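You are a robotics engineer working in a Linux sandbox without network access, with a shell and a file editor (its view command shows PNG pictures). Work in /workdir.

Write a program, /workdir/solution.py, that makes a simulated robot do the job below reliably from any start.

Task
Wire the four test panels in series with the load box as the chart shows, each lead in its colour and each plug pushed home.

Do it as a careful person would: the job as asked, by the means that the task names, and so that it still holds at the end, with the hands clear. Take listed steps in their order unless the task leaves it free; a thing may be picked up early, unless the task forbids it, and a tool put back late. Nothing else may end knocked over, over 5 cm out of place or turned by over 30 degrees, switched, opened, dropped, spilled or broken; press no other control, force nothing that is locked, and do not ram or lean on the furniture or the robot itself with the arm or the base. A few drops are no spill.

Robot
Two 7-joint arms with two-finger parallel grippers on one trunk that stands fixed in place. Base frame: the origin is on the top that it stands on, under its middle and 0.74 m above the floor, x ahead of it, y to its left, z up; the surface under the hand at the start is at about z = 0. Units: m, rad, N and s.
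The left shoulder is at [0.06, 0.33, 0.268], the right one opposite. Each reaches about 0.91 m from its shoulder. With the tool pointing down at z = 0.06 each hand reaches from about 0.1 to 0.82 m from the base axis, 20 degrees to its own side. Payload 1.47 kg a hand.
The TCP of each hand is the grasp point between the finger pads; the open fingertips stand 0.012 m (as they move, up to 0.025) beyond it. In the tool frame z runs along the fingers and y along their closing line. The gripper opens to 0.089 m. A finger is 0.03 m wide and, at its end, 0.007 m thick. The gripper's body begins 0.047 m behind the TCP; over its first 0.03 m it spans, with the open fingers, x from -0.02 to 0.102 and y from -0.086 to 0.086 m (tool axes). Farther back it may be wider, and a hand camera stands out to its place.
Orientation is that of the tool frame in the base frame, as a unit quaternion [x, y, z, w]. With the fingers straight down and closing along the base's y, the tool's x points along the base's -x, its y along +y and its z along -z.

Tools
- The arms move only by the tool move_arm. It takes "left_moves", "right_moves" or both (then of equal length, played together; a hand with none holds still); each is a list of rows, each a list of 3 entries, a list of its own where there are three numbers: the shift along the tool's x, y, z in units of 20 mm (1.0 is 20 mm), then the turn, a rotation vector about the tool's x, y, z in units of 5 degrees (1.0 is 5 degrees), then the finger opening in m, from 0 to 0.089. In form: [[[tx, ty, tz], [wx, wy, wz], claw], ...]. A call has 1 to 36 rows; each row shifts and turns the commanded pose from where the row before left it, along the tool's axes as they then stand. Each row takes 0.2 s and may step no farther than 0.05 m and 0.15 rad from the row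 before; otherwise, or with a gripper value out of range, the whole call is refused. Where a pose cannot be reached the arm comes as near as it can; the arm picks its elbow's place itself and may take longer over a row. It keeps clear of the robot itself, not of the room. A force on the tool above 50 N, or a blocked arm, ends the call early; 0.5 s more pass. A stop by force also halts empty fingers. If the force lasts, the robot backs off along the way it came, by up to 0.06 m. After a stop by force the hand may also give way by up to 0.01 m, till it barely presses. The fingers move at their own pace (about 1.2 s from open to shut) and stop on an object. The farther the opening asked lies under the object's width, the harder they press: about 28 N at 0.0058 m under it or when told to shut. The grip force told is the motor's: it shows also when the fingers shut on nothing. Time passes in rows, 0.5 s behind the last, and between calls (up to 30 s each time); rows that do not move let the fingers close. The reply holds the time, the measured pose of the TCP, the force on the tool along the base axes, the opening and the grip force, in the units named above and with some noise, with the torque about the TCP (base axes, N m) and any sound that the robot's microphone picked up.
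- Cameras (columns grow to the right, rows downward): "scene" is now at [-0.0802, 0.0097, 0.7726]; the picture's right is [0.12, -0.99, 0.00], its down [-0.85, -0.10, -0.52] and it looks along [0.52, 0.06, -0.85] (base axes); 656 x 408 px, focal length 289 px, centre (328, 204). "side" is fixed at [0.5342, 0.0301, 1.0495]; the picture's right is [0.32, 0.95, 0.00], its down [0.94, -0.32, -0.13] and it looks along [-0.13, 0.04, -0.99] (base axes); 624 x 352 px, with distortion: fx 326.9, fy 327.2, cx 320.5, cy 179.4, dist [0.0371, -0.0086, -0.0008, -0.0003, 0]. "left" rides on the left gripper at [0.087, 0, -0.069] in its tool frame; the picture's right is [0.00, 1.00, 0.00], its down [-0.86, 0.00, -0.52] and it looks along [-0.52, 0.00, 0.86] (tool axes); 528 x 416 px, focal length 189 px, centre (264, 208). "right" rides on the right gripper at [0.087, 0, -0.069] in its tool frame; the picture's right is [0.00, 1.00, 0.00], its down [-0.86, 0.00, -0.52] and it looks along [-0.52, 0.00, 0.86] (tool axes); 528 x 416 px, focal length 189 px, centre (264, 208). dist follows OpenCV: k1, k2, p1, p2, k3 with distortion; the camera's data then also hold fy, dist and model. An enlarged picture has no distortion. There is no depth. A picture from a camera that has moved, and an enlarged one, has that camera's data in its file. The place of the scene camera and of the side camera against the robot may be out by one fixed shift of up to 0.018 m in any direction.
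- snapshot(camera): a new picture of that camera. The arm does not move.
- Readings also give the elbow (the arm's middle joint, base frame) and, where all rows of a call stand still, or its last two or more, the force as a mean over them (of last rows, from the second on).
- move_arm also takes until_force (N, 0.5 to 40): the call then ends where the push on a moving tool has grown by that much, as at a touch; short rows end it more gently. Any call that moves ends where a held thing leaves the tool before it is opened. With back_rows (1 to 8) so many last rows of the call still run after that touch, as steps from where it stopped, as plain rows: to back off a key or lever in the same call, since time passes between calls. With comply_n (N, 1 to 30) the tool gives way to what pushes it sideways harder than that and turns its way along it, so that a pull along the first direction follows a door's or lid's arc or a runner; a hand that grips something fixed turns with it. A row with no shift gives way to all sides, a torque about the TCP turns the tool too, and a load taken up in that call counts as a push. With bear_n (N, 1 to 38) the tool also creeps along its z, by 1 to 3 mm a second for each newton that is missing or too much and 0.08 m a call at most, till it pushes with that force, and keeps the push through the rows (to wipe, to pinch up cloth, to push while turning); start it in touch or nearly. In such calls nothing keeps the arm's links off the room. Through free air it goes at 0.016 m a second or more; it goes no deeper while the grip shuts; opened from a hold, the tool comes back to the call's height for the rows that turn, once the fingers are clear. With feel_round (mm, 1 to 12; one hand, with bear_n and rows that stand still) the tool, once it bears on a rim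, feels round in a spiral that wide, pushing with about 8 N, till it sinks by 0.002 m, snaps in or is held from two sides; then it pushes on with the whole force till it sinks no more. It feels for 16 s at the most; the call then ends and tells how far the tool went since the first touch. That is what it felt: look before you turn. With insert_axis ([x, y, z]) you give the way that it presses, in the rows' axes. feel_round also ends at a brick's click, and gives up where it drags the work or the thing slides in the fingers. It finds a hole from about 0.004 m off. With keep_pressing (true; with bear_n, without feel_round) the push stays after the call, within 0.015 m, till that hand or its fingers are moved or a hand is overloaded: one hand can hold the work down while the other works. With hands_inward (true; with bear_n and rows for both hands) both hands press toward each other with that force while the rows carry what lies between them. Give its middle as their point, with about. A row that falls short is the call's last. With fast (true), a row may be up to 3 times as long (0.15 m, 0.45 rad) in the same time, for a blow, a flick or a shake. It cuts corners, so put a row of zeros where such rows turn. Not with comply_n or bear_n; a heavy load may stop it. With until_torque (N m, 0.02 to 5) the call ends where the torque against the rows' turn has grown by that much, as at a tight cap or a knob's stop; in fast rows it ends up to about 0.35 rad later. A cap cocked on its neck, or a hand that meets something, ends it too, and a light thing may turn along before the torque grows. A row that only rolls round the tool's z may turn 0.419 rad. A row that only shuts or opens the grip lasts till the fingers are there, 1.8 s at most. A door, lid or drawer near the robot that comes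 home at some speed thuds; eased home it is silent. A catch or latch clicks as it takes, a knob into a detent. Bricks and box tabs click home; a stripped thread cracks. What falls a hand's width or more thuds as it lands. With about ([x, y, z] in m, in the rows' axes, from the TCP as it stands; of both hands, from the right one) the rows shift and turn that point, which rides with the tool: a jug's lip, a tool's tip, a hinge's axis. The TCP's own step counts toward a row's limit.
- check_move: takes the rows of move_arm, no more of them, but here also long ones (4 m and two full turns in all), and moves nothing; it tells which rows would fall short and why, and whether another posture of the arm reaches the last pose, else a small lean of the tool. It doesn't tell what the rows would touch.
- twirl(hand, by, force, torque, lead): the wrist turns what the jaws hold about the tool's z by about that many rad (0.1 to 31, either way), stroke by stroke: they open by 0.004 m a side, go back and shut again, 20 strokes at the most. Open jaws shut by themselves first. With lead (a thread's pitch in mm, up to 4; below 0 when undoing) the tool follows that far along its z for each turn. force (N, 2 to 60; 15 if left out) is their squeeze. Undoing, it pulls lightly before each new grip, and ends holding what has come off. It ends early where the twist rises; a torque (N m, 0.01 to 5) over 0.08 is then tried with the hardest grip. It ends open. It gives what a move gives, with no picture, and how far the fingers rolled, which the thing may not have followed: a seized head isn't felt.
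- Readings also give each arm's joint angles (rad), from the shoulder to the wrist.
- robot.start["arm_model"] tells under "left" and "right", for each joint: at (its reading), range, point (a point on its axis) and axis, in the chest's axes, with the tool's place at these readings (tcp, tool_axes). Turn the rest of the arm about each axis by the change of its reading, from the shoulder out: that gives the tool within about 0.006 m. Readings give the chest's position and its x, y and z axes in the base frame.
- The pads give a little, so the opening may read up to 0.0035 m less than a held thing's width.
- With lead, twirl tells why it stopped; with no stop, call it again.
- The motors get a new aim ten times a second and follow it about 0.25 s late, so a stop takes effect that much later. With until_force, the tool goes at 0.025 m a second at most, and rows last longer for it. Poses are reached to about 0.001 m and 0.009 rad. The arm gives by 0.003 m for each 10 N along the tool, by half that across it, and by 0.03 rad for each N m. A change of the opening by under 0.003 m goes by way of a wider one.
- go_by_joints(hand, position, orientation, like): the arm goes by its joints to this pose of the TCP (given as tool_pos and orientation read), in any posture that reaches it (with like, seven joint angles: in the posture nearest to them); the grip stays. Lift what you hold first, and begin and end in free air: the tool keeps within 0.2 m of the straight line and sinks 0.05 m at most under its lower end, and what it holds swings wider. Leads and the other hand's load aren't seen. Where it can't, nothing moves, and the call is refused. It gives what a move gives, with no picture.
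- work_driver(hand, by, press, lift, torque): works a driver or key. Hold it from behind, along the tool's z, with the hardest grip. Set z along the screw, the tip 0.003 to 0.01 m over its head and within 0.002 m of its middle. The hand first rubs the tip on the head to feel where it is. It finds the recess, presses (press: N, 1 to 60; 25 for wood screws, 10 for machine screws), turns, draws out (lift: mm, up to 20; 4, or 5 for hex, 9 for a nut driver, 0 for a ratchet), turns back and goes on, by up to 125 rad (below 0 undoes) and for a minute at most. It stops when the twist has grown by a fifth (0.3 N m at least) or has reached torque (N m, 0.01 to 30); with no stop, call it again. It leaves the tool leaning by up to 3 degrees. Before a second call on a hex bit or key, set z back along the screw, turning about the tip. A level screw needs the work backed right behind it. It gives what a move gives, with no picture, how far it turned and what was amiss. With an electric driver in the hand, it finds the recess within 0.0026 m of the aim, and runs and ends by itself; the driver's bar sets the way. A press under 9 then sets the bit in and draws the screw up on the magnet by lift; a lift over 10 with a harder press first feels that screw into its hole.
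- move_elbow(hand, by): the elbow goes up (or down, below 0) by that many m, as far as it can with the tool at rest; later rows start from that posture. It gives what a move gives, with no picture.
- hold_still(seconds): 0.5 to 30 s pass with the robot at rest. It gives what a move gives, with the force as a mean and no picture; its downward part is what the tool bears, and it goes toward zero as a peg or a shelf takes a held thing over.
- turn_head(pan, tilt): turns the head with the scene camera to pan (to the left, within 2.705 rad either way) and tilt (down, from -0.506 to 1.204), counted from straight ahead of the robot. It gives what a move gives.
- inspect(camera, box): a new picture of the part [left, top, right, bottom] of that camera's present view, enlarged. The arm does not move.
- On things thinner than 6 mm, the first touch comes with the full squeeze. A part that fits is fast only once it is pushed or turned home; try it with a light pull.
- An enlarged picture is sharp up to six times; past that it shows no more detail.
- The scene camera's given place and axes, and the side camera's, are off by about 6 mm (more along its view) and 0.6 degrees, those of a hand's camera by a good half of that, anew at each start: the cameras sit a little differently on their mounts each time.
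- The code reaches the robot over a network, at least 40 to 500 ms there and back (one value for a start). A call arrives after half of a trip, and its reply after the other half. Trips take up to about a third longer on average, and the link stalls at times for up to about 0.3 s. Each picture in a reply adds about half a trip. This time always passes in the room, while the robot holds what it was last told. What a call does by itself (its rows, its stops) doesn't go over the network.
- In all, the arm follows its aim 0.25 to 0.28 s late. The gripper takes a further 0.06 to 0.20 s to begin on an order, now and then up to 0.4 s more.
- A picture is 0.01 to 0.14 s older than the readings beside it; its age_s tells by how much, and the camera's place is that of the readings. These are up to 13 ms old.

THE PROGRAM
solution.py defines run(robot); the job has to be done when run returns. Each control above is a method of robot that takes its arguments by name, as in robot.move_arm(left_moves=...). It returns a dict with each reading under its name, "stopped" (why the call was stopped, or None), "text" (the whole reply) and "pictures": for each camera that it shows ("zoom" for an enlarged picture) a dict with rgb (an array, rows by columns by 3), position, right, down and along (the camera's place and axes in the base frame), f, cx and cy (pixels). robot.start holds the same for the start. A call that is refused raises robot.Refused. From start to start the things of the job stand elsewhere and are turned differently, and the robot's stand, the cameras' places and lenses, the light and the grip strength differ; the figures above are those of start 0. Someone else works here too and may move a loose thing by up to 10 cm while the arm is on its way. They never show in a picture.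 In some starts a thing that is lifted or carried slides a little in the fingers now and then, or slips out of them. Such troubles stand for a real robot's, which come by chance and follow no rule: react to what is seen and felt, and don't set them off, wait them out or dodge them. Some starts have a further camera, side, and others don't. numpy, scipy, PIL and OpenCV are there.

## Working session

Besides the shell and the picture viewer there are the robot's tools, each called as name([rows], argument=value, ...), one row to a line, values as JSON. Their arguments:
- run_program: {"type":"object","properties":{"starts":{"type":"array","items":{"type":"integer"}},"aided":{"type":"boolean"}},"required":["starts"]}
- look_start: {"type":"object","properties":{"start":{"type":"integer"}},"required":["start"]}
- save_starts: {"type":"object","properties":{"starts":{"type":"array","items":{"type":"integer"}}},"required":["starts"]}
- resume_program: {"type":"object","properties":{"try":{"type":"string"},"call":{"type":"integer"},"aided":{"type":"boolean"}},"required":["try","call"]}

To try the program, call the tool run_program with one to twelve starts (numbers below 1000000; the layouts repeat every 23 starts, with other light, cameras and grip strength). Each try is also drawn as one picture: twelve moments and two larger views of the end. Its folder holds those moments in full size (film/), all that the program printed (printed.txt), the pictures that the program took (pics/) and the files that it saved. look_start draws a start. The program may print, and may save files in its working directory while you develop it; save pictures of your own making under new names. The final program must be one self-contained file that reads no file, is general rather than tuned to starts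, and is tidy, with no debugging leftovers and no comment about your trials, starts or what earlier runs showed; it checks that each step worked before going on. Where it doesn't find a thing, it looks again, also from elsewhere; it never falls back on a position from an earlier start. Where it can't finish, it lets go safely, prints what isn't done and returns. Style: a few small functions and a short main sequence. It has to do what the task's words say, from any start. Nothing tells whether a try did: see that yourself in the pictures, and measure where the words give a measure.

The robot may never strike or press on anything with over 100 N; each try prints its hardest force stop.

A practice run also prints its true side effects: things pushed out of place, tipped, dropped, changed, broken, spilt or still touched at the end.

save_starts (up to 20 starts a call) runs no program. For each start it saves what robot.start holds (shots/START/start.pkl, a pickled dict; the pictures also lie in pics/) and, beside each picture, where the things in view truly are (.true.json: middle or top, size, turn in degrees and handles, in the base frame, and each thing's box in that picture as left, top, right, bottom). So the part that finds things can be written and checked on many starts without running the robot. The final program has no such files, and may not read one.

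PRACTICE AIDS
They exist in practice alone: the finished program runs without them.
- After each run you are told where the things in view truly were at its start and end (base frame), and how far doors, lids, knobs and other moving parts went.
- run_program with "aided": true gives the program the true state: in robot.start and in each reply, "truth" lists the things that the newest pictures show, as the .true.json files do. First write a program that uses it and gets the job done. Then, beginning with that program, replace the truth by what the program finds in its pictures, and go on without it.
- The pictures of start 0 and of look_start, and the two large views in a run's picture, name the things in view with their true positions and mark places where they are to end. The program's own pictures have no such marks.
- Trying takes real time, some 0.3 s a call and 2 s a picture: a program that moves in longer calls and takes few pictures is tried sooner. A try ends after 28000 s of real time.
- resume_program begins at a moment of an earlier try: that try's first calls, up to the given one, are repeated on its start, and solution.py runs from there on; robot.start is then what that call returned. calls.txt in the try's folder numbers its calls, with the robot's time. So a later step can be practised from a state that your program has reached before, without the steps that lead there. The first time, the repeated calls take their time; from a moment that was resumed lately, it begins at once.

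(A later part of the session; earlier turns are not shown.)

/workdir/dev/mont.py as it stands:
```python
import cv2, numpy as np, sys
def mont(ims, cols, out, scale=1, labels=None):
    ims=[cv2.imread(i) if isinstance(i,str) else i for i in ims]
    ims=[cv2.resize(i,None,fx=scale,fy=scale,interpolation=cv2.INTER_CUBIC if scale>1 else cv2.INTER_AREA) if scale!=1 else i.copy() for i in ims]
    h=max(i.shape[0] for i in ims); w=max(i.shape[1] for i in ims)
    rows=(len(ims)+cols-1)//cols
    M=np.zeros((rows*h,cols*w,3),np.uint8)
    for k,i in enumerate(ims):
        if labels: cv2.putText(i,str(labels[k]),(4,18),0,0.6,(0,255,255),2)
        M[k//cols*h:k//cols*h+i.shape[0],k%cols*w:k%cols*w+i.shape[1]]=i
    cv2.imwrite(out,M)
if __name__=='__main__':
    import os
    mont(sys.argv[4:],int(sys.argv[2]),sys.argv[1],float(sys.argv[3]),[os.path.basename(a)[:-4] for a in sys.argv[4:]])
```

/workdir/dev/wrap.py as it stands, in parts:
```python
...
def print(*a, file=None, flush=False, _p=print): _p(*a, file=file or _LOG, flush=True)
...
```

run_program(starts=[460,461,462,463,464,465,466,467,468,469,470,471])

```text
start 460: the program ran to its end; ended at 994 s after 462 calls; force stops 0; side effects: none; picture: runs/032_start460/film.png
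truly, at the start (base frame, m): red lead middle [0.327, 0.492, 0.003]; red plug middle [0.457, 0.488, 0.007], turned -119.0 degrees; red plug middle [0.399, 0.383, 0.007], turned -119.0 degrees; blue lead middle [0.246, 0.163, 0.003]; blue plug middle [0.377, 0.165, 0.007], turned -116.0 degrees; blue plug middle [0.324, 0.058, 0.007], turned -116.0 degrees; blue lead middle [0.292, 0.078, 0.004]; blue plug middle [0.416, 0.112, 0.007], turned -101.0 degrees; blue plug middle [0.394, -0.006, 0.007], turned -103.0 degrees; blue lead middle [0.236, -0.159, 0.003]; blue plug middle [0.346, -0.08, 0.007], turned -78.0 degrees; blue plug middle [0.357, -0.2, 0.007], turned -84.0 degrees; black lead middle [0.253, -0.163, 0.005]; black plug middle [0.379, -0.155, 0.007], turned -113.0 degrees; black plug middle [0.34, -0.263, 0.007], turned -115.0 degrees
truly, at the end (base frame, m): red lead middle [0.359, 0.211, 0.022]; red plug middle [0.456, 0.347, 0.034], turned -90.0 degrees; red plug middle [0.456, 0.077, 0.034], turned -90.0 degrees; blue lead middle [0.349, 0.213, 0.018]; blue plug middle [0.456, 0.289, 0.034], turned -90.0 degrees; blue plug middle [0.456, 0.212, 0.034], turned -90.0 degrees; blue lead middle [0.359, 0.065, 0.015]; blue plug middle [0.456, 0.154, 0.034], turned -90.0 degrees; blue plug middle [0.456, -0.058, 0.034], turned -90.0 degrees; blue lead middle [0.362, -0.17, 0.036]; blue plug middle [0.456, -0.116, 0.034], turned -90.0 degrees; blue plug middle [0.456, -0.193, 0.034], turned -90.0 degrees; black lead middle [0.362, -0.124, 0.044]; black plug middle [0.456, 0.019, 0.034], turned -90.0 degrees; black plug middle [0.456, -0.251, 0.034], turned -90.0 degrees
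Trying again: the fingers did not get hold of one cable.
Trying again: the fingers did not get hold of one cable.
Trying again: a plug did not come free of the cable over it.
All five leads are in and every plug is home.

start 461: the program ran to its end; ended at 927 s after 365 calls; force stops 0; side effects: none; picture: runs/032_start461/film.png
truly, at the start (base frame, m): red lead middle [0.243, 0.34, 0.003]; red plug middle [0.33, 0.438, 0.007], turned -69.0 degrees; red plug middle [0.373, 0.326, 0.007], turned -69.0 degrees; blue lead middle [0.214, 0.124, 0.003]; blue plug middle [0.332, 0.179, 0.007], turned -92.0 degrees; blue plug middle [0.327, 0.059, 0.007], turned -91.0 degrees; blue lead middle [0.279, 0.028, 0.003]; blue plug middle [0.394, 0.089, 0.007], turned -89.0 degrees; blue plug middle [0.396, -0.031, 0.007], turned -89.0 degrees; blue lead middle [0.243, -0.18, 0.003]; blue plug middle [0.332, -0.084, 0.007], turned -73.0 degrees; blue plug middle [0.372, -0.197, 0.007], turned -70.0 degrees; black lead middle [0.169, -0.183, 0.003]; black plug middle [0.286, -0.136, 0.007], turned -96.0 degrees; black plug middle [0.283, -0.252, 0.007], turned -95.0 degrees
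truly, at the end (base frame, m): red lead middle [0.359, 0.211, 0.022]; red plug middle [0.456, 0.347, 0.034], turned -90.0 degrees; red plug middle [0.456, 0.077, 0.034], turned -90.0 degrees; blue lead middle [0.348, 0.224, 0.016]; blue plug middle [0.456, 0.289, 0.034], turned -90.0 degrees; blue plug middle [0.456, 0.212, 0.034], turned -90.0 degrees; blue lead middle [0.357, 0.07, 0.017]; blue plug middle [0.456, 0.154, 0.034], turned -90.0 degrees; blue plug middle [0.456, -0.058, 0.034], turned -90.0 degrees; blue lead middle [0.341, -0.151, 0.016]; blue plug middle [0.456, -0.116, 0.034], turned -90.0 degrees; blue plug middle [0.456, -0.193, 0.034], turned -90.0 degrees; black lead middle [0.361, -0.115, 0.016]; black plug middle [0.456, 0.019, 0.034], turned -90.0 degrees; black plug middle [0.456, -0.251, 0.034], turned -90.0 degrees
All five leads are in and every plug is home.

start 462: the program ran to its end; ended at 730 s after 357 calls; force stops 0; side effects: none; picture: runs/032_start462/film.png
truly, at the start (base frame, m): red lead middle [0.221, 0.425, 0.003]; red plug middle [0.35, 0.445, 0.007], turned -108.0 degrees; red plug middle [0.312, 0.332, 0.007], turned -108.0 degrees; blue lead middle [0.16, 0.163, 0.003]; blue plug middle [0.279, 0.216, 0.007], turned -93.0 degrees; blue plug middle [0.272, 0.096, 0.007], turned -93.0 degrees; blue lead middle [0.177, 0.024, 0.003]; blue plug middle [0.306, 0.049, 0.007], turned -106.0 degrees; blue plug middle [0.27, -0.066, 0.007], turned -101.0 degrees; blue lead middle [0.153, -0.079, 0.004]; blue plug middle [0.255, 0.0, 0.007], turned -81.0 degrees; blue plug middle [0.279, -0.119, 0.007], turned -79.0 degrees; black lead middle [0.24, -0.436, 0.003]; black plug middle [0.321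, -0.333, 0.007], turned -66.0 degrees; black plug middle [0.37, -0.443, 0.007], turned -66.0 degrees
truly, at the end (base frame, m): red lead middle [0.259, 0.162, 0.021]; red plug middle [0.356, 0.297, 0.034], turned -90.0 degrees; red plug middle [0.356, 0.027, 0.034], turned -90.0 degrees; blue lead middle [0.241, 0.198, 0.015]; blue plug middle [0.356, 0.239, 0.034], turned -90.0 degrees; blue plug middle [0.356, 0.162, 0.034], turned -90.0 degrees; blue lead middle [0.249, -0.001, 0.015]; blue plug middle [0.356, 0.104, 0.034], turned -90.0 degrees; blue plug middle [0.356, -0.108, 0.034], turned -90.0 degrees; blue lead middle [0.241, -0.202, 0.015]; blue plug middle [0.356, -0.166, 0.034], turned -90.0 degrees; blue plug middle [0.356, -0.243, 0.034], turned -90.0 degrees; black lead middle [0.259, -0.166, 0.021]; black plug middle [0.356, -0.031, 0.034], turned -90.0 degrees; black plug middle [0.356, -0.301, 0.034], turned -90.0 degrees
All five leads are in and every plug is home.

start 463: the program ran to its end; ended at 859 s after 340 calls; force stops 0; side effects: none; picture: runs/032_start463/film.png
truly, at the start (base frame, m): red lead middle [0.221, 0.354, 0.003]; red plug middle [0.334, 0.419, 0.007], turned -87.0 degrees; red plug middle [0.34, 0.299, 0.007], turned -87.0 degrees; blue lead middle [0.185, 0.085, 0.004]; blue plug middle [0.302, 0.152, 0.007], turned -90.0 degrees; blue plug middle [0.297, -0.003, 0.007], turned -102.0 degrees; blue lead middle [0.257, -0.018, 0.003]; blue plug middle [0.348, 0.073, 0.007], turned -74.0 degrees; blue plug middle [0.387, -0.042, 0.007], turned -74.0 degrees; blue lead middle [0.223, -0.12, 0.004]; blue plug middle [0.307, -0.019, 0.007], turned -67.0 degrees; blue plug middle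 [0.353, -0.13, 0.007], turned -67.0 degrees; black lead middle [0.273, -0.279, 0.003]; black plug middle [0.403, -0.291, 0.007], turned -123.0 degrees; black plug middle [0.338, -0.392, 0.007], turned -123.0 degrees
truly, at the end (base frame, m): red lead middle [0.359, 0.161, 0.021]; red plug middle [0.456, 0.297, 0.034], turned -90.0 degrees; red plug middle [0.456, 0.027, 0.034], turned -90.0 degrees; blue lead middle [0.341, 0.202, 0.015]; blue plug middle [0.456, 0.239, 0.034], turned -90.0 degrees; blue plug middle [0.456, 0.162, 0.034], turned -90.0 degrees; blue lead middle [0.349, -0.001, 0.015]; blue plug middle [0.456, 0.104, 0.034], turned -90.0 degrees; blue plug middle [0.456, -0.108, 0.034], turned -90.0 degrees; blue lead middle [0.343, -0.207, 0.014]; blue plug middle [0.456, -0.166, 0.034], turned -90.0 degrees; blue plug middle [0.456, -0.243, 0.034], turned -90.0 degrees; black lead middle [0.359, -0.166, 0.02]; black plug middle [0.456, -0.031, 0.034], turned -89.0 degrees; black plug middle [0.456, -0.301, 0.034], turned -90.0 degrees
All five leads are in and every plug is home.

start 464: the program ran to its end; ended at 787 s after 383 calls; force stops 0; side effects: none; picture: runs/032_start464/film.png
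truly, at the start (base frame, m): red lead middle [0.332, 0.447, 0.003]; red plug middle [0.463, 0.44, 0.007], turned -120.0 degrees; red plug middle [0.402, 0.337, 0.007], turned -120.0 degrees; blue lead middle [0.239, 0.059, 0.003]; blue plug middle [0.326, 0.154, 0.007], turned -70.0 degrees; blue plug middle [0.37, 0.042, 0.007], turned -71.0 degrees; blue lead middle [0.253, 0.037, 0.004]; blue plug middle [0.373, 0.094, 0.007], turned -90.0 degrees; blue plug middle [0.365, -0.026, 0.007], turned -89.0 degrees; blue lead middle [0.245, -0.101, 0.003]; blue plug middle [0.372, -0.071, 0.007], turned -104.0 degrees; blue plug middle [0.343, -0.188, 0.007], turned -100.0 degrees; black lead middle [0.277, -0.222, 0.004]; black plug middle [0.387, -0.149, 0.007], turned -82.0 degrees; black plug middle [0.398, -0.268, 0.007], turned -86.0 degrees
truly, at the end (base frame, m): red lead middle [0.359, 0.212, 0.021]; red plug middle [0.456, 0.347, 0.034], turned -90.0 degrees; red plug middle [0.456, 0.077, 0.034], turned -90.0 degrees; blue lead middle [0.349, 0.22, 0.016]; blue plug middle [0.456, 0.289, 0.034], turned -90.0 degrees; blue plug middle [0.456, 0.212, 0.034], turned -90.0 degrees; blue lead middle [0.355, 0.067, 0.017]; blue plug middle [0.456, 0.154, 0.034], turned -90.0 degrees; blue plug middle [0.456, -0.058, 0.034], turned -90.0 degrees; blue lead middle [0.341, -0.15, 0.015]; blue plug middle [0.456, -0.116, 0.034], turned -90.0 degrees; blue plug middle [0.456, -0.193, 0.034], turned -90.0 degrees; black lead middle [0.359, -0.116, 0.021]; black plug middle [0.456, 0.019, 0.034], turned -90.0 degrees; black plug middle [0.456, -0.251, 0.034], turned -90.0 degrees
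Trying again: the fingers met something on their way to a plug.
All five leads are in and every plug is home.

start 465: the program ran to its end; ended at 843 s after 409 calls; force stops 0; side effects: none; picture: runs/032_start465/film.png
truly, at the start (base frame, m): red lead middle [0.358, 0.363, 0.003]; red plug middle [0.432, 0.47, 0.007], turned -62.0 degrees; red plug middle [0.489, 0.364, 0.007], turned -62.0 degrees; blue lead middle [0.15, -0.003, 0.003]; blue plug middle [0.224, 0.105, 0.007], turned -62.0 degrees; blue plug middle [0.281, -0.001, 0.007], turned -62.0 degrees; blue lead middle [0.239, -0.19, 0.003]; blue plug middle [0.277, -0.07, 0.007], turned -52.0 degrees; blue plug middle [0.38, -0.168, 0.007], turned -53.0 degrees; blue lead middle [0.234, -0.196, 0.004]; blue plug middle [0.346, -0.119, 0.007], turned -80.0 degrees; blue plug middle [0.35, -0.236, 0.007], turned -76.0 degrees; black lead middle [0.231, -0.379, 0.003]; black plug middle [0.339, -0.306, 0.007], turned -83.0 degrees; black plug middle [0.354, -0.425, 0.007], turned -83.0 degrees
truly, at the end (base frame, m): red lead middle [0.309, 0.164, 0.021]; red plug middle [0.406, 0.297, 0.034], turned -90.0 degrees; red plug middle [0.406, 0.027, 0.034], turned -90.0 degrees; blue lead middle [0.292, 0.192, 0.015]; blue plug middle [0.406, 0.239, 0.034], turned -90.0 degrees; blue plug middle [0.406, 0.162, 0.034], turned -90.0 degrees; blue lead middle [0.299, -0.001, 0.015]; blue plug middle [0.406, 0.104, 0.034], turned -90.0 degrees; blue plug middle [0.406, -0.108, 0.034], turned -90.0 degrees; blue lead middle [0.291, -0.203, 0.015]; blue plug middle [0.406, -0.166, 0.034], turned -90.0 degrees; blue plug middle [0.406, -0.243, 0.034], turned -90.0 degrees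; black lead middle [0.309, -0.166, 0.021]; black plug middle [0.406, -0.031, 0.034], turned -89.0 degrees; black plug middle [0.406, -0.301, 0.034], turned -90.0 degrees
Trying again: the plug has shifted in the fingers.
All five leads are in and every plug is home.

start 466: the program ran to its end; ended at 998 s after 431 calls; force stops 0; side effects: none; picture: runs/032_start466/film.png
truly, at the start (base frame, m): red lead middle [0.255, 0.331, 0.003]; red plug middle [0.347, 0.423, 0.007], turned -72.0 degrees; red plug middle [0.384, 0.309, 0.007], turned -72.0 degrees; blue lead middle [0.298, 0.078, 0.003]; blue plug middle [0.409, 0.144, 0.007], turned -86.0 degrees; blue plug middle [0.419, 0.025, 0.007], turned -85.0 degrees; blue lead middle [0.295, 0.062, 0.004]; blue plug middle [0.425, 0.087, 0.007], turned -107.0 degrees; blue plug middle [0.388, -0.028, 0.007], turned -102.0 degrees; blue lead middle [0.235, -0.14, 0.003]; blue plug middle [0.364, -0.118, 0.007], turned -108.0 degrees; blue plug middle [0.327, -0.233, 0.007], turned -108.0 degrees; black lead middle [0.347, -0.386, 0.003]; black plug middle [0.414, -0.274, 0.007], turned -58.0 degrees; black plug middle [0.477, -0.376, 0.007], turned -58.0 degrees
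truly, at the end (base frame, m): red lead middle [0.359, 0.16, 0.023]; red plug middle [0.456, 0.297, 0.034], turned -90.0 degrees; red plug middle [0.456, 0.027, 0.034], turned -90.0 degrees; blue lead middle [0.343, 0.182, 0.017]; blue plug middle [0.456, 0.239, 0.034], turned -90.0 degrees; blue plug middle [0.456, 0.162, 0.034], turned -90.0 degrees; blue lead middle [0.363, 0.017, 0.019]; blue plug middle [0.456, 0.104, 0.034], turned -92.0 degrees; blue plug middle [0.456, -0.108, 0.034], turned -90.0 degrees; blue lead middle [0.341, -0.2, 0.015]; blue plug middle [0.456, -0.166, 0.034], turned -90.0 degrees; blue plug middle [0.456, -0.243, 0.034], turned -90.0 degrees; black lead middle [0.359, -0.166, 0.022]; black plug middle [0.456, -0.031, 0.034], turned -90.0 degrees; black plug middle [0.456, -0.301, 0.034], turned -90.0 degrees
All five leads are in and every plug is home.

start 467: the program ran to its end; ended at 893 s after 378 calls; force stops 0; side effects: none; picture: runs/032_start467/film.png
truly, at the start (base frame, m): red lead middle [0.305, 0.271, 0.003]; red plug middle [0.418, 0.336, 0.007], turned -87.0 degrees; red plug middle [0.424, 0.216, 0.007], turned -87.0 degrees; blue lead middle [0.225, 0.0, 0.005]; blue plug middle [0.319, 0.072, 0.007], turned -82.0 degrees; blue plug middle [0.36, -0.025, 0.007], turned -80.0 degrees; blue lead middle [0.272, -0.017, 0.003]; blue plug middle [0.403, 0.018, 0.007], turned -103.0 degrees; blue plug middle [0.368, -0.093, 0.007], turned -96.0 degrees; blue lead middle [0.232, -0.13, 0.003]; blue plug middle [0.362, -0.148, 0.007], turned -122.0 degrees; blue plug middle [0.294, -0.245, 0.007], turned -126.0 degrees; black lead middle [0.304, -0.401, 0.003]; black plug middle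 [0.425, -0.351, 0.007], turned -95.0 degrees; black plug middle [0.415, -0.471, 0.007], turned -95.0 degrees
truly, at the end (base frame, m): red lead middle [0.359, 0.112, 0.021]; red plug middle [0.456, 0.247, 0.034], turned -90.0 degrees; red plug middle [0.456, -0.023, 0.034], turned -90.0 degrees; blue lead middle [0.341, 0.148, 0.015]; blue plug middle [0.456, 0.189, 0.034], turned -90.0 degrees; blue plug middle [0.456, 0.112, 0.034], turned -90.0 degrees; blue lead middle [0.366, -0.076, 0.019]; blue plug middle [0.456, 0.054, 0.034], turned -90.0 degrees; blue plug middle [0.456, -0.158, 0.034], turned -88.0 degrees; blue lead middle [0.354, -0.245, 0.019]; blue plug middle [0.456, -0.216, 0.034], turned -90.0 degrees; blue plug middle [0.456, -0.293, 0.034], turned -90.0 degrees; black lead middle [0.359, -0.216, 0.018]; black plug middle [0.456, -0.081, 0.034], turned -90.0 degrees; black plug middle [0.456, -0.351, 0.034], turned -90.0 degrees
All five leads are in and every plug is home.

start 468: the program ran to its end; ended at 815 s after 354 calls; force stops 0; side effects: none; picture: runs/032_start468/film.png
truly, at the start (base frame, m): red lead middle [0.349, 0.445, 0.003]; red plug middle [0.479, 0.45, 0.007], turned -115.0 degrees; red plug middle [0.428, 0.342, 0.007], turned -115.0 degrees; blue lead middle [0.284, 0.12, 0.003]; blue plug middle [0.342, 0.237, 0.007], turned -54.0 degrees; blue plug middle [0.413, 0.14, 0.007], turned -54.0 degrees; blue lead middle [0.298, -0.021, 0.003]; blue plug middle [0.412, 0.043, 0.007], turned -88.0 degrees; blue plug middle [0.416, -0.077, 0.007], turned -88.0 degrees; blue lead middle [0.219, -0.148, 0.003]; blue plug middle [0.339, -0.098, 0.007], turned -95.0 degrees; blue plug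 middle [0.329, -0.218, 0.007], turned -95.0 degrees; black lead middle [0.242, -0.36, 0.003]; black plug middle [0.331, -0.265, 0.007], turned -70.0 degrees; black plug middle [0.372, -0.378, 0.007], turned -70.0 degrees
truly, at the end (base frame, m): red lead middle [0.359, 0.162, 0.021]; red plug middle [0.456, 0.297, 0.034], turned -90.0 degrees; red plug middle [0.456, 0.027, 0.034], turned -90.0 degrees; blue lead middle [0.341, 0.197, 0.015]; blue plug middle [0.456, 0.239, 0.034], turned -90.0 degrees; blue plug middle [0.456, 0.162, 0.034], turned -90.0 degrees; blue lead middle [0.349, -0.001, 0.015]; blue plug middle [0.456, 0.104, 0.034], turned -90.0 degrees; blue plug middle [0.456, -0.108, 0.034], turned -90.0 degrees; blue lead middle [0.343, -0.21, 0.014]; blue plug middle [0.456, -0.166, 0.034], turned -90.0 degrees; blue plug middle [0.456, -0.243, 0.034], turned -90.0 degrees; black lead middle [0.36, -0.166, 0.02]; black plug middle [0.456, -0.031, 0.034], turned -90.0 degrees; black plug middle [0.456, -0.301, 0.034], turned -90.0 degrees
All five leads are in and every plug is home.

start 469: the program ran to its end; ended at 844 s after 369 calls; force stops 0; side effects: none; picture: runs/032_start469/film.png
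truly, at the start (base frame, m): red lead middle [0.201, 0.22, 0.003]; red plug middle [0.316, 0.28, 0.007], turned -90.0 degrees; red plug middle [0.317, 0.16, 0.007], turned -90.0 degrees; blue lead middle [0.28, 0.036, 0.005]; blue plug middle [0.38, 0.118, 0.007], turned -82.0 degrees; blue plug middle [0.406, -0.003, 0.007], turned -77.0 degrees; blue lead middle [0.268, 0.057, 0.003]; blue plug middle [0.397, 0.052, 0.007], turned -118.0 degrees; blue plug middle [0.339, -0.054, 0.007], turned -124.0 degrees; blue lead middle [0.271, -0.17, 0.003]; blue plug middle [0.381, -0.1, 0.007], turned -84.0 degrees; blue plug middle [0.392, -0.219, 0.007], turned -84.0 degrees; black lead middle [0.341, -0.36, 0.003]; black plug middle [0.472, -0.353, 0.007], turned -114.0 degrees; black plug middle [0.423, -0.463, 0.007], turned -114.0 degrees
truly, at the end (base frame, m): red lead middle [0.359, 0.161, 0.021]; red plug middle [0.456, 0.297, 0.034], turned -90.0 degrees; red plug middle [0.456, 0.027, 0.034], turned -90.0 degrees; blue lead middle [0.343, 0.192, 0.015]; blue plug middle [0.456, 0.239, 0.034], turned -90.0 degrees; blue plug middle [0.456, 0.162, 0.034], turned -90.0 degrees; blue lead middle [0.351, -0.009, 0.015]; blue plug middle [0.456, 0.104, 0.034], turned -90.0 degrees; blue plug middle [0.456, -0.108, 0.034], turned -90.0 degrees; blue lead middle [0.342, -0.198, 0.015]; blue plug middle [0.456, -0.166, 0.034], turned -90.0 degrees; blue plug middle [0.456, -0.243, 0.034], turned -90.0 degrees; black lead middle [0.359, -0.165, 0.021]; black plug middle [0.456, -0.031, 0.034], turned -90.0 degrees; black plug middle [0.456, -0.301, 0.034], turned -90.0 degrees
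All five leads are in and every plug is home.

start 470: the program ran to its end; ended at 1083 s after 459 calls; force stops 0; side effects: none; picture: runs/032_start470/film.png
truly, at the start (base frame, m): red lead middle [0.217, 0.466, 0.003]; red plug middle [0.338, 0.516, 0.007], turned -95.0 degrees; red plug middle [0.327, 0.396, 0.007], turned -95.0 degrees; blue lead middle [0.133, 0.186, 0.003]; blue plug middle [0.248, 0.248, 0.007], turned -89.0 degrees; blue plug middle [0.251, 0.128, 0.007], turned -89.0 degrees; blue lead middle [0.245, 0.125, 0.005]; blue plug middle [0.375, 0.157, 0.007], turned -110.0 degrees; blue plug middle [0.334, 0.044, 0.007], turned -110.0 degrees; blue lead middle [0.177, -0.041, 0.003]; blue plug middle [0.247, 0.07, 0.007], turned -60.0 degrees; blue plug middle [0.308, -0.034, 0.007], turned -60.0 degrees; black lead middle [0.241, -0.207, 0.003]; black plug middle [0.331, -0.113, 0.007], turned -71.0 degrees; black plug middle [0.37, -0.226, 0.007], turned -71.0 degrees
truly, at the end (base frame, m): red lead middle [0.309, 0.262, 0.019]; red plug middle [0.406, 0.397, 0.034], turned -90.0 degrees; red plug middle [0.406, 0.127, 0.034], turned -90.0 degrees; blue lead middle [0.303, 0.258, 0.015]; blue plug middle [0.406, 0.339, 0.034], turned -90.0 degrees; blue plug middle [0.406, 0.262, 0.034], turned -90.0 degrees; blue lead middle [0.315, 0.118, 0.018]; blue plug middle [0.406, 0.204, 0.034], turned -90.0 degrees; blue plug middle [0.406, -0.008, 0.034], turned -90.0 degrees; blue lead middle [0.291, -0.1, 0.015]; blue plug middle [0.406, -0.066, 0.034], turned -90.0 degrees; blue plug middle [0.406, -0.143, 0.034], turned -90.0 degrees; black lead middle [0.309, -0.065, 0.021]; black plug middle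 [0.406, 0.069, 0.034], turned -90.0 degrees; black plug middle [0.406, -0.201, 0.034], turned -90.0 degrees
All five leads are in and every plug is home.

start 471: the program ran to its end; ended at 830 s after 390 calls; force stops 0; side effects: none; picture: runs/032_start471/film.png
truly, at the start (base frame, m): red lead middle [0.19, 0.045, 0.003]; red plug middle [0.249, 0.162, 0.007], turned -54.0 degrees; red plug middle [0.316, 0.069, 0.007], turned -52.0 degrees; blue lead middle [0.263, 0.0, 0.004]; blue plug middle [0.394, 0.006, 0.007], turned -114.0 degrees; blue plug middle [0.332, -0.121, 0.007], turned -128.0 degrees; blue lead middle [0.274, -0.133, 0.003]; blue plug middle [0.381, -0.057, 0.007], turned -83.0 degrees; blue plug middle [0.396, -0.177, 0.007], turned -82.0 degrees; blue lead middle [0.244, -0.297, 0.003]; blue plug middle [0.347, -0.217, 0.007], turned -80.0 degrees; blue plug middle [0.369, -0.335, 0.007], turned -80.0 degrees; black lead middle [0.301, -0.508, 0.003]; black plug middle [0.396, -0.419, 0.007], turned -74.0 degrees; black plug middle [0.429, -0.534, 0.007], turned -74.0 degrees
truly, at the end (base frame, m): red lead middle [0.36, 0.061, 0.019]; red plug middle [0.456, 0.197, 0.034], turned -90.0 degrees; red plug middle [0.456, -0.073, 0.034], turned -90.0 degrees; blue lead middle [0.341, 0.1, 0.016]; blue plug middle [0.456, 0.139, 0.034], turned -90.0 degrees; blue plug middle [0.456, 0.062, 0.034], turned -90.0 degrees; blue lead middle [0.349, -0.101, 0.015]; blue plug middle [0.456, 0.004, 0.034], turned -90.0 degrees; blue plug middle [0.456, -0.208, 0.034], turned -90.0 degrees; blue lead middle [0.341, -0.301, 0.015]; blue plug middle [0.456, -0.266, 0.034], turned -90.0 degrees; blue plug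 middle [0.456, -0.343, 0.034], turned -90.0 degrees; black lead middle [0.359, -0.265, 0.021]; black plug middle [0.456, -0.131, 0.034], turned -90.0 degrees; black plug middle [0.456, -0.401, 0.034], turned -90.0 degrees
Trying again: the fingers met something on their way to a plug.
All five leads are in and every plug is home.
```

```bash
cd /workdir && for d in runs/032_start*; do echo "${d#runs/032_}: $(tr '\n' ' ' < $d/printed.txt)"; done; ls runs/032_start460 runs/032_start460/film; python3 -c "
import cv2; print(cv2.imread('/workdir/runs/032_start460/film.png').shape)"
```

```text
start460: Trying again: the fingers did not get hold of one cable. Trying again: the fingers did not get hold of one cable. Trying again: a plug did not come free of the cable over it. All five leads are in and every plug is home. 
start461: All five leads are in and every plug is home. 
start462: All five leads are in and every plug is home. 
start463: All five leads are in and every plug is home. 
start464: Trying again: the fingers met something on their way to a plug. All five leads are in and every plug is home. 
start465: Trying again: the plug has shifted in the fingers. All five leads are in and every plug is home. 
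start466: All five leads are in and every plug is home. 
start467: All five leads are in and every plug is home. 
start468: All five leads are in and every plug is home. 
start469: All five leads are in and every plug is home. 
start470: All five leads are in and every plug is home. 
start471: Trying again: the fingers met something on their way to a plug. All five leads are in and every plug is home. 
runs/032_start460:
calls.txt
film
film.png
pics
printed.txt
solution.py

runs/032_start460/film:
00_0s.png
01_24s.png
02_89s.png
03_124s.png
04_162s.png
05_239s.png
06_302s.png
07_423s.png
08_530s.png
09_654s.png
10_898s.png
11_994s.png
(1000, 1280, 3)
```

run_program(starts=[472,473,474,475,476,477,478,479,480,481,482])

```text
start 472: the program ran to its end; ended at 804 s after 389 calls; force stops 0; side effects: none; picture: runs/033_start472/film.png
truly, at the start (base frame, m): red lead middle [0.366, 0.467, 0.003]; red plug middle [0.496, 0.454, 0.007], turned -123.0 degrees; red plug middle [0.43, 0.354, 0.007], turned -123.0 degrees; blue lead middle [0.266, 0.255, 0.003]; blue plug middle [0.396, 0.245, 0.007], turned -122.0 degrees; blue plug middle [0.335, 0.145, 0.007], turned -120.0 degrees; blue lead middle [0.296, 0.078, 0.003]; blue plug middle [0.423, 0.109, 0.007], turned -103.0 degrees; blue plug middle [0.395, -0.007, 0.007], turned -103.0 degrees; blue lead middle [0.232, -0.201, 0.003]; blue plug middle [0.332, -0.117, 0.007], turned -77.0 degrees; blue plug middle [0.359, -0.234, 0.007], turned -77.0 degrees; black lead middle [0.324, -0.446, 0.003]; black plug middle [0.38, -0.328, 0.007], turned -53.0 degrees; black plug middle [0.452, -0.424, 0.007], turned -53.0 degrees
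truly, at the end (base frame, m): red lead middle [0.359, 0.162, 0.021]; red plug middle [0.456, 0.297, 0.034], turned -90.0 degrees; red plug middle [0.456, 0.027, 0.034], turned -90.0 degrees; blue lead middle [0.341, 0.197, 0.015]; blue plug middle [0.456, 0.239, 0.034], turned -90.0 degrees; blue plug middle [0.456, 0.162, 0.034], turned -90.0 degrees; blue lead middle [0.349, -0.001, 0.015]; blue plug middle [0.456, 0.104, 0.034], turned -90.0 degrees; blue plug middle [0.456, -0.108, 0.034], turned -90.0 degrees; blue lead middle [0.341, -0.2, 0.015]; blue plug middle [0.456, -0.166, 0.034], turned -90.0 degrees; blue plug middle [0.456, -0.243, 0.034], turned -90.0 degrees; black lead middle [0.359, -0.166, 0.021]; black plug middle [0.456, -0.031, 0.034], turned -90.0 degrees; black plug middle [0.456, -0.301, 0.034], turned -90.0 degrees
All five leads are in and every plug is home.

start 473: the program ran to its end; ended at 976 s after 408 calls; force stops 0; side effects: none; picture: runs/033_start473/film.png
truly, at the start (base frame, m): red lead middle [0.261, 0.297, 0.003]; red plug middle [0.392, 0.289, 0.007], turned -121.0 degrees; red plug middle [0.329, 0.186, 0.007], turned -122.0 degrees; blue lead middle [0.297, 0.151, 0.003]; blue plug middle [0.403, 0.228, 0.007], turned -81.0 degrees; blue plug middle [0.421, 0.109, 0.007], turned -81.0 degrees; blue lead middle [0.242, -0.005, 0.004]; blue plug middle [0.361, 0.048, 0.007], turned -93.0 degrees; blue plug middle [0.354, -0.072, 0.007], turned -93.0 degrees; blue lead middle [0.296, -0.083, 0.003]; blue plug middle [0.405, -0.011, 0.007], turned -84.0 degrees; blue plug middle [0.418, -0.13, 0.007], turned -84.0 degrees; black lead middle [0.292, -0.331, 0.003]; black plug middle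 [0.406, -0.269, 0.007], turned -89.0 degrees; black plug middle [0.409, -0.388, 0.007], turned -89.0 degrees
truly, at the end (base frame, m): red lead middle [0.36, 0.169, 0.02]; red plug middle [0.456, 0.297, 0.034], turned -90.0 degrees; red plug middle [0.456, 0.027, 0.034], turned -90.0 degrees; blue lead middle [0.357, 0.214, 0.018]; blue plug middle [0.456, 0.239, 0.034], turned -90.0 degrees; blue plug middle [0.456, 0.162, 0.034], turned -90.0 degrees; blue lead middle [0.349, -0.001, 0.016]; blue plug middle [0.456, 0.104, 0.034], turned -90.0 degrees; blue plug middle [0.456, -0.108, 0.034], turned -90.0 degrees; blue lead middle [0.341, -0.199, 0.016]; blue plug middle [0.456, -0.166, 0.034], turned -90.0 degrees; blue plug middle [0.456, -0.243, 0.034], turned -90.0 degrees; black lead middle [0.359, -0.165, 0.022]; black plug middle [0.456, -0.031, 0.034], turned -90.0 degrees; black plug middle [0.456, -0.301, 0.034], turned -90.0 degrees
All five leads are in and every plug is home.

start 474: the program ran to its end; ended at 974 s after 393 calls; force stops 0; side effects: none; picture: runs/033_start474/film.png
truly, at the start (base frame, m): red lead middle [0.247, 0.315, 0.003]; red plug middle [0.376, 0.295, 0.007], turned -126.0 degrees; red plug middle [0.305, 0.198, 0.007], turned -127.0 degrees; blue lead middle [0.295, 0.164, 0.003]; blue plug middle [0.384, 0.229, 0.007], turned -73.0 degrees; blue plug middle [0.419, 0.114, 0.007], turned -73.0 degrees; blue lead middle [0.277, -0.125, 0.004]; blue plug middle [0.377, -0.042, 0.007], turned -77.0 degrees; blue plug middle [0.403, -0.159, 0.007], turned -77.0 degrees; blue lead middle [0.298, -0.177, 0.003]; blue plug middle [0.415, -0.119, 0.007], turned -90.0 degrees; blue plug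 middle [0.414, -0.239, 0.007], turned -90.0 degrees; black lead middle [0.267, -0.371, 0.003]; black plug middle [0.362, -0.281, 0.007], turned -73.0 degrees; black plug middle [0.396, -0.396, 0.007], turned -73.0 degrees
truly, at the end (base frame, m): red lead middle [0.359, 0.161, 0.02]; red plug middle [0.456, 0.297, 0.034], turned -90.0 degrees; red plug middle [0.456, 0.027, 0.034], turned -90.0 degrees; blue lead middle [0.353, 0.225, 0.016]; blue plug middle [0.456, 0.239, 0.034], turned -90.0 degrees; blue plug middle [0.456, 0.162, 0.034], turned -90.0 degrees; blue lead middle [0.35, -0.001, 0.015]; blue plug middle [0.456, 0.104, 0.034], turned -90.0 degrees; blue plug middle [0.456, -0.108, 0.034], turned -90.0 degrees; blue lead middle [0.341, -0.2, 0.015]; blue plug middle [0.456, -0.166, 0.034], turned -90.0 degrees; blue plug middle [0.456, -0.243, 0.034], turned -90.0 degrees; black lead middle [0.359, -0.165, 0.021]; black plug middle [0.456, -0.031, 0.034], turned -90.0 degrees; black plug middle [0.456, -0.301, 0.034], turned -90.0 degrees
All five leads are in and every plug is home.

start 475: the program ran to its end; ended at 892 s after 401 calls; force stops 0; side effects: none; picture: runs/033_start475/film.png
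truly, at the start (base frame, m): red lead middle [0.283, 0.238, 0.003]; red plug middle [0.391, 0.311, 0.007], turned -82.0 degrees; red plug middle [0.406, 0.192, 0.007], turned -83.0 degrees; blue lead middle [0.248, 0.208, 0.004]; blue plug middle [0.38, 0.236, 0.007], turned -102.0 degrees; blue plug middle [0.341, 0.126, 0.007], turned -101.0 degrees; blue lead middle [0.277, -0.081, 0.004]; blue plug middle [0.408, -0.043, 0.007], turned -97.0 degrees; blue plug middle [0.374, -0.167, 0.007], turned -103.0 degrees; blue lead middle [0.284, -0.211, 0.003]; blue plug middle [0.378, -0.12, 0.007], turned -78.0 degrees; blue plug middle [0.412, -0.237, 0.007], turned -74.0 degrees; black lead middle [0.172, -0.204, 0.003]; black plug middle [0.299, -0.178, 0.007], turned -103.0 degrees; black plug middle [0.271, -0.283, 0.007], turned -102.0 degrees
truly, at the end (base frame, m): red lead middle [0.359, 0.161, 0.019]; red plug middle [0.456, 0.297, 0.034], turned -90.0 degrees; red plug middle [0.456, 0.027, 0.034], turned -90.0 degrees; blue lead middle [0.341, 0.201, 0.016]; blue plug middle [0.456, 0.239, 0.034], turned -90.0 degrees; blue plug middle [0.456, 0.162, 0.034], turned -90.0 degrees; blue lead middle [0.35, -0.002, 0.015]; blue plug middle [0.456, 0.104, 0.034], turned -90.0 degrees; blue plug middle [0.456, -0.108, 0.034], turned -90.0 degrees; blue lead middle [0.358, -0.173, 0.018]; blue plug middle [0.456, -0.166, 0.034], turned -90.0 degrees; blue plug middle [0.456, -0.243, 0.034], turned -90.0 degrees; black lead middle [0.36, -0.165, 0.018]; black plug middle [0.456, -0.031, 0.034], turned -90.0 degrees; black plug middle [0.456, -0.301, 0.034], turned -90.0 degrees
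Trying again: no arm gets there.
Trying again: no arm gets there.
Trying again: there is no room to grip a black plug.
All five leads are in and every plug is home.

start 476: the program ran to its end; ended at 710 s after 348 calls; force stops 0; side effects: none; picture: runs/033_start476/film.png
truly, at the start (base frame, m): red lead middle [0.303, 0.415, 0.003]; red plug middle [0.432, 0.434, 0.007], turned -109.0 degrees; red plug middle [0.393, 0.321, 0.007], turned -109.0 degrees; blue lead middle [0.289, 0.165, 0.003]; blue plug middle [0.42, 0.161, 0.007], turned -119.0 degrees; blue plug middle [0.361, 0.056, 0.007], turned -119.0 degrees; blue lead middle [0.253, 0.033, 0.004]; blue plug middle [0.361, 0.108, 0.007], turned -82.0 degrees; blue plug middle [0.375, -0.013, 0.007], turned -83.0 degrees; blue lead middle [0.219, -0.12, 0.003]; blue plug middle [0.332, -0.054, 0.007], turned -87.0 degrees; blue plug middle [0.338, -0.174, 0.007], turned -87.0 degrees; black lead middle [0.311, -0.318, 0.003]; black plug middle [0.419, -0.244, 0.007], turned -83.0 degrees; black plug middle [0.434, -0.363, 0.007], turned -83.0 degrees
truly, at the end (base frame, m): red lead middle [0.359, 0.212, 0.021]; red plug middle [0.456, 0.347, 0.034], turned -90.0 degrees; red plug middle [0.456, 0.077, 0.034], turned -90.0 degrees; blue lead middle [0.35, 0.219, 0.016]; blue plug middle [0.456, 0.289, 0.034], turned -90.0 degrees; blue plug middle [0.456, 0.212, 0.034], turned -89.0 degrees; blue lead middle [0.354, 0.066, 0.016]; blue plug middle [0.456, 0.154, 0.034], turned -90.0 degrees; blue plug middle [0.456, -0.058, 0.034], turned -90.0 degrees; blue lead middle [0.341, -0.152, 0.015]; blue plug middle [0.456, -0.116, 0.034], turned -90.0 degrees;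 blue plug middle [0.456, -0.193, 0.034], turned -90.0 degrees; black lead middle [0.359, -0.116, 0.021]; black plug middle [0.456, 0.019, 0.034], turned -90.0 degrees; black plug middle [0.456, -0.251, 0.034], turned -90.0 degrees
All five leads are in and every plug is home.

start 477: the program ran to its end; ended at 804 s after 361 calls; force stops 0; side effects: none; picture: runs/033_start477/film.png
truly, at the start (base frame, m): red lead middle [0.238, 0.077, 0.003]; red plug middle [0.327, 0.166, 0.007], turned -80.0 degrees; red plug middle [0.37, 0.052, 0.007], turned -71.0 degrees; blue lead middle [0.19, 0.043, 0.004]; blue plug middle [0.289, 0.111, 0.007], turned -86.0 degrees; blue plug middle [0.32, 0.009, 0.007], turned -81.0 degrees; blue lead middle [0.193, -0.108, 0.003]; blue plug middle [0.311, -0.052, 0.007], turned -92.0 degrees; blue plug middle [0.307, -0.171, 0.007], turned -92.0 degrees; blue lead middle [0.141, -0.188, 0.004]; blue plug middle [0.247, -0.109, 0.007], turned -80.0 degrees; blue plug middle [0.265, -0.228, 0.007], turned -81.0 degrees; black lead middle [0.191, -0.451, 0.003]; black plug middle [0.294, -0.37, 0.007], turned -79.0 degrees; black plug middle [0.317, -0.488, 0.007], turned -79.0 degrees
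truly, at the end (base frame, m): red lead middle [0.31, 0.061, 0.019]; red plug middle [0.406, 0.197, 0.034], turned -90.0 degrees; red plug middle [0.406, -0.073, 0.034], turned -90.0 degrees; blue lead middle [0.291, 0.1, 0.016]; blue plug middle [0.406, 0.139, 0.034], turned -90.0 degrees; blue plug middle [0.406, 0.062, 0.034], turned -90.0 degrees; blue lead middle [0.299, -0.101, 0.015]; blue plug middle [0.406, 0.004, 0.034], turned -90.0 degrees; blue plug middle [0.406, -0.208, 0.034], turned -90.0 degrees; blue lead middle [0.291, -0.3, 0.015]; blue plug middle [0.406, -0.266, 0.034], turned -90.0 degrees; blue plug middle [0.406, -0.343, 0.034], turned -90.0 degrees; black lead middle [0.309, -0.266, 0.02]; black plug middle [0.406, -0.131, 0.034], turned -90.0 degrees; black plug middle [0.406, -0.401, 0.034], turned -90.0 degrees
All five leads are in and every plug is home.

start 478: the program ran to its end; ended at 855 s after 369 calls; force stops 0; side effects: none; picture: runs/033_start478/film.png
truly, at the start (base frame, m): red lead middle [0.285, 0.372, 0.003]; red plug middle [0.415, 0.386, 0.007], turned -111.0 degrees; red plug middle [0.372, 0.274, 0.007], turned -111.0 degrees; blue lead middle [0.304, 0.176, 0.003]; blue plug middle [0.427, 0.22, 0.007], turned -98.0 degrees; blue plug middle [0.41, 0.101, 0.007], turned -98.0 degrees; blue lead middle [0.278, 0.023, 0.003]; blue plug middle [0.403, 0.061, 0.007], turned -100.0 degrees; blue plug middle [0.382, -0.057, 0.007], turned -100.0 degrees; blue lead middle [0.288, -0.015, 0.004]; blue plug middle [0.418, -0.013, 0.007], turned -117.0 degrees; blue plug middle [0.365, -0.121, 0.007], turned -116.0 degrees; black lead middle [0.257, -0.334, 0.003]; black plug middle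 [0.387, -0.314, 0.007], turned -109.0 degrees; black plug middle [0.348, -0.428, 0.007], turned -109.0 degrees
truly, at the end (base frame, m): red lead middle [0.359, 0.162, 0.021]; red plug middle [0.456, 0.297, 0.034], turned -90.0 degrees; red plug middle [0.456, 0.027, 0.034], turned -90.0 degrees; blue lead middle [0.341, 0.197, 0.015]; blue plug middle [0.456, 0.239, 0.034], turned -90.0 degrees; blue plug middle [0.456, 0.162, 0.034], turned -90.0 degrees; blue lead middle [0.349, -0.001, 0.016]; blue plug middle [0.456, 0.104, 0.034], turned -90.0 degrees; blue plug middle [0.456, -0.108, 0.034], turned -90.0 degrees; blue lead middle [0.341, -0.2, 0.015]; blue plug middle [0.456, -0.166, 0.034], turned -90.0 degrees; blue plug middle [0.456, -0.243, 0.034], turned -90.0 degrees; black lead middle [0.359, -0.165, 0.022]; black plug middle [0.456, -0.031, 0.034], turned -90.0 degrees; black plug middle [0.456, -0.301, 0.034], turned -90.0 degrees
Trying again: the plug has shifted in the fingers.
All five leads are in and every plug is home.

start 479: the program ran to its end; ended at 856 s after 404 calls; force stops 0; side effects: none; picture: runs/033_start479/film.png
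truly, at the start (base frame, m): red lead middle [0.279, 0.483, 0.003]; red plug middle [0.406, 0.515, 0.007], turned -103.0 degrees; red plug middle [0.378, 0.398, 0.007], turned -103.0 degrees; blue lead middle [0.194, 0.144, 0.004]; blue plug middle [0.282, 0.239, 0.007], turned -69.0 degrees; blue plug middle [0.325, 0.128, 0.007], turned -74.0 degrees; blue lead middle [0.267, 0.13, 0.003]; blue plug middle [0.385, 0.188, 0.007], turned -91.0 degrees; blue plug middle [0.381, 0.068, 0.007], turned -89.0 degrees; blue lead middle [0.214, -0.01, 0.003]; blue plug middle [0.343, 0.009, 0.007], turned -109.0 degrees; blue plug middle [0.304, -0.105, 0.007], turned -109.0 degrees; black lead middle [0.266, -0.176, 0.003]; black plug middle [0.383, -0.114, 0.007], turned -90.0 degrees; black plug middle [0.382, -0.234, 0.007], turned -90.0 degrees
truly, at the end (base frame, m): red lead middle [0.359, 0.262, 0.021]; red plug middle [0.456, 0.397, 0.034], turned -90.0 degrees; red plug middle [0.456, 0.127, 0.034], turned -90.0 degrees; blue lead middle [0.341, 0.301, 0.015]; blue plug middle [0.456, 0.339, 0.034], turned -90.0 degrees; blue plug middle [0.456, 0.262, 0.034], turned -90.0 degrees; blue lead middle [0.349, 0.099, 0.015]; blue plug middle [0.456, 0.204, 0.034], turned -90.0 degrees; blue plug middle [0.456, -0.008, 0.034], turned -90.0 degrees; blue lead middle [0.354, -0.11, 0.018]; blue plug middle [0.456, -0.066, 0.034], turned -90.0 degrees; blue plug middle [0.456, -0.143, 0.034], turned -90.0 degrees; black lead middle [0.359, -0.071, 0.02]; black plug middle [0.456, 0.069, 0.034], turned -90.0 degrees; black plug middle [0.456, -0.201, 0.034], turned -90.0 degrees
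All five leads are in and every plug is home.

start 480: the program ran to its end; ended at 748 s after 357 calls; force stops 0; side effects: none; picture: runs/033_start480/film.png
truly, at the start (base frame, m): red lead middle [0.269, 0.43, 0.003]; red plug middle [0.399, 0.43, 0.007], turned -118.0 degrees; red plug middle [0.344, 0.324, 0.007], turned -118.0 degrees; blue lead middle [0.246, 0.145, 0.004]; blue plug middle [0.36, 0.208, 0.007], turned -89.0 degrees; blue plug middle [0.363, 0.088, 0.007], turned -89.0 degrees; blue lead middle [0.268, 0.077, 0.003]; blue plug middle [0.381, 0.142, 0.007], turned -87.0 degrees; blue plug middle [0.387, 0.022, 0.007], turned -87.0 degrees; blue lead middle [0.267, -0.08, 0.003]; blue plug middle [0.39, -0.034, 0.007], turned -97.0 degrees; blue plug middle [0.375, -0.154, 0.007], turned -97.0 degrees; black lead middle [0.295, -0.315, 0.003]; black plug middle [0.412, -0.257, 0.007], turned -91.0 degrees; black plug middle [0.411, -0.377, 0.007], turned -91.0 degrees
truly, at the end (base frame, m): red lead middle [0.359, 0.162, 0.021]; red plug middle [0.456, 0.297, 0.034], turned -90.0 degrees; red plug middle [0.456, 0.027, 0.034], turned -90.0 degrees; blue lead middle [0.341, 0.198, 0.015]; blue plug middle [0.456, 0.239, 0.034], turned -90.0 degrees; blue plug middle [0.456, 0.162, 0.034], turned -90.0 degrees; blue lead middle [0.349, -0.001, 0.015]; blue plug middle [0.456, 0.104, 0.034], turned -90.0 degrees; blue plug middle [0.456, -0.108, 0.034], turned -90.0 degrees; blue lead middle [0.354, -0.198, 0.02]; blue plug middle [0.456, -0.166, 0.034], turned -90.0 degrees; blue plug middle [0.456, -0.243, 0.034], turned -90.0 degrees; black lead middle [0.359, -0.169, 0.02]; black plug middle [0.456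, -0.031, 0.034], turned -89.0 degrees; black plug middle [0.456, -0.301, 0.034], turned -90.0 degrees
All five leads are in and every plug is home.

start 481: the program ran to its end; ended at 850 s after 357 calls; force stops 0; side effects: none; picture: runs/033_start481/film.png
truly, at the start (base frame, m): red lead middle [0.27, 0.223, 0.003]; red plug middle [0.336, 0.336, 0.007], turned -58.0 degrees; red plug middle [0.4, 0.234, 0.007], turned -58.0 degrees; blue lead middle [0.247, 0.038, 0.004]; blue plug middle [0.368, 0.071, 0.007], turned -103.0 degrees; blue plug middle [0.349, -0.056, 0.007], turned -110.0 degrees; blue lead middle [0.272, -0.087, 0.003]; blue plug middle [0.36, 0.012, 0.007], turned -76.0 degrees; blue plug middle [0.404, -0.123, 0.007], turned -72.0 degrees; blue lead middle [0.267, -0.262, 0.003]; blue plug middle [0.355, -0.166, 0.007], turned -70.0 degrees; blue plug middle [0.397, -0.278, 0.007], turned -70.0 degrees; black lead middle [0.282, -0.393, 0.003]; black plug middle [0.404, -0.345, 0.007], turned -96.0 degrees; black plug middle [0.392, -0.464, 0.007], turned -96.0 degrees
truly, at the end (base frame, m): red lead middle [0.359, 0.112, 0.021]; red plug middle [0.456, 0.247, 0.034], turned -90.0 degrees; red plug middle [0.456, -0.023, 0.034], turned -90.0 degrees; blue lead middle [0.341, 0.148, 0.015]; blue plug middle [0.456, 0.189, 0.034], turned -90.0 degrees; blue plug middle [0.456, 0.112, 0.034], turned -90.0 degrees; blue lead middle [0.349, -0.052, 0.015]; blue plug middle [0.456, 0.054, 0.034], turned -90.0 degrees; blue plug middle [0.456, -0.158, 0.034], turned -90.0 degrees; blue lead middle [0.341, -0.251, 0.015]; blue plug middle [0.456, -0.216, 0.034], turned -90.0 degrees; blue plug middle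 [0.456, -0.293, 0.034], turned -90.0 degrees; black lead middle [0.359, -0.215, 0.021]; black plug middle [0.456, -0.081, 0.034], turned -90.0 degrees; black plug middle [0.456, -0.351, 0.034], turned -90.0 degrees
All five leads are in and every plug is home.

start 482: the program ran to its end; ended at 872 s after 362 calls; force stops 0; side effects: none; picture: runs/033_start482/film.png
truly, at the start (base frame, m): red lead middle [0.28, 0.279, 0.003]; red plug middle [0.337, 0.396, 0.007], turned -53.0 degrees; red plug middle [0.409, 0.3, 0.007], turned -53.0 degrees; blue lead middle [0.214, 0.064, 0.003]; blue plug middle [0.326, 0.141, 0.007], turned -83.0 degrees; blue plug middle [0.33, 0.017, 0.007], turned -77.0 degrees; blue lead middle [0.239, -0.02, 0.004]; blue plug middle [0.357, 0.063, 0.007], turned -75.0 degrees; blue plug middle [0.342, -0.042, 0.007], turned -64.0 degrees; blue lead middle [0.27, -0.133, 0.004]; blue plug middle [0.386, -0.109, 0.007], turned -113.0 degrees; blue plug middle [0.374, -0.226, 0.007], turned -110.0 degrees; black lead middle [0.273, -0.364, 0.003]; black plug middle [0.382, -0.291, 0.007], turned -83.0 degrees; black plug middle [0.396, -0.41, 0.007], turned -83.0 degrees
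truly, at the end (base frame, m): red lead middle [0.359, 0.162, 0.02]; red plug middle [0.456, 0.297, 0.034], turned -90.0 degrees; red plug middle [0.456, 0.027, 0.034], turned -90.0 degrees; blue lead middle [0.342, 0.194, 0.014]; blue plug middle [0.456, 0.239, 0.034], turned -90.0 degrees; blue plug middle [0.456, 0.162, 0.034], turned -90.0 degrees; blue lead middle [0.349, -0.001, 0.015]; blue plug middle [0.456, 0.104, 0.034], turned -90.0 degrees; blue plug middle [0.456, -0.108, 0.034], turned -90.0 degrees; blue lead middle [0.342, -0.195, 0.015]; blue plug middle [0.456, -0.166, 0.034], turned -91.0 degrees; blue plug middle [0.456, -0.243, 0.034], turned -90.0 degrees; black lead middle [0.359, -0.165, 0.021]; black plug middle [0.456, -0.031, 0.034], turned -90.0 degrees; black plug middle [0.456, -0.301, 0.034], turned -90.0 degrees
All five leads are in and every plug is home.
```

```bash
cd /workdir && cmp solution.py tmp/final_032.py && echo same; python3 - <<'E'
import sys,glob,cv2; sys.path.insert(0,'/workdir/dev')
from mont import mont
D=sorted(glob.glob('/workdir/runs/03[23]_start*'))
I=[]
for d in D:
    im=cv2.imread(d+'/film.png'); I.append(im[520:,:640])
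mont(I,5,'/workdir/tmp/a.png',0.5,[d[-3:] for d in D])
E
```

```text
same
```

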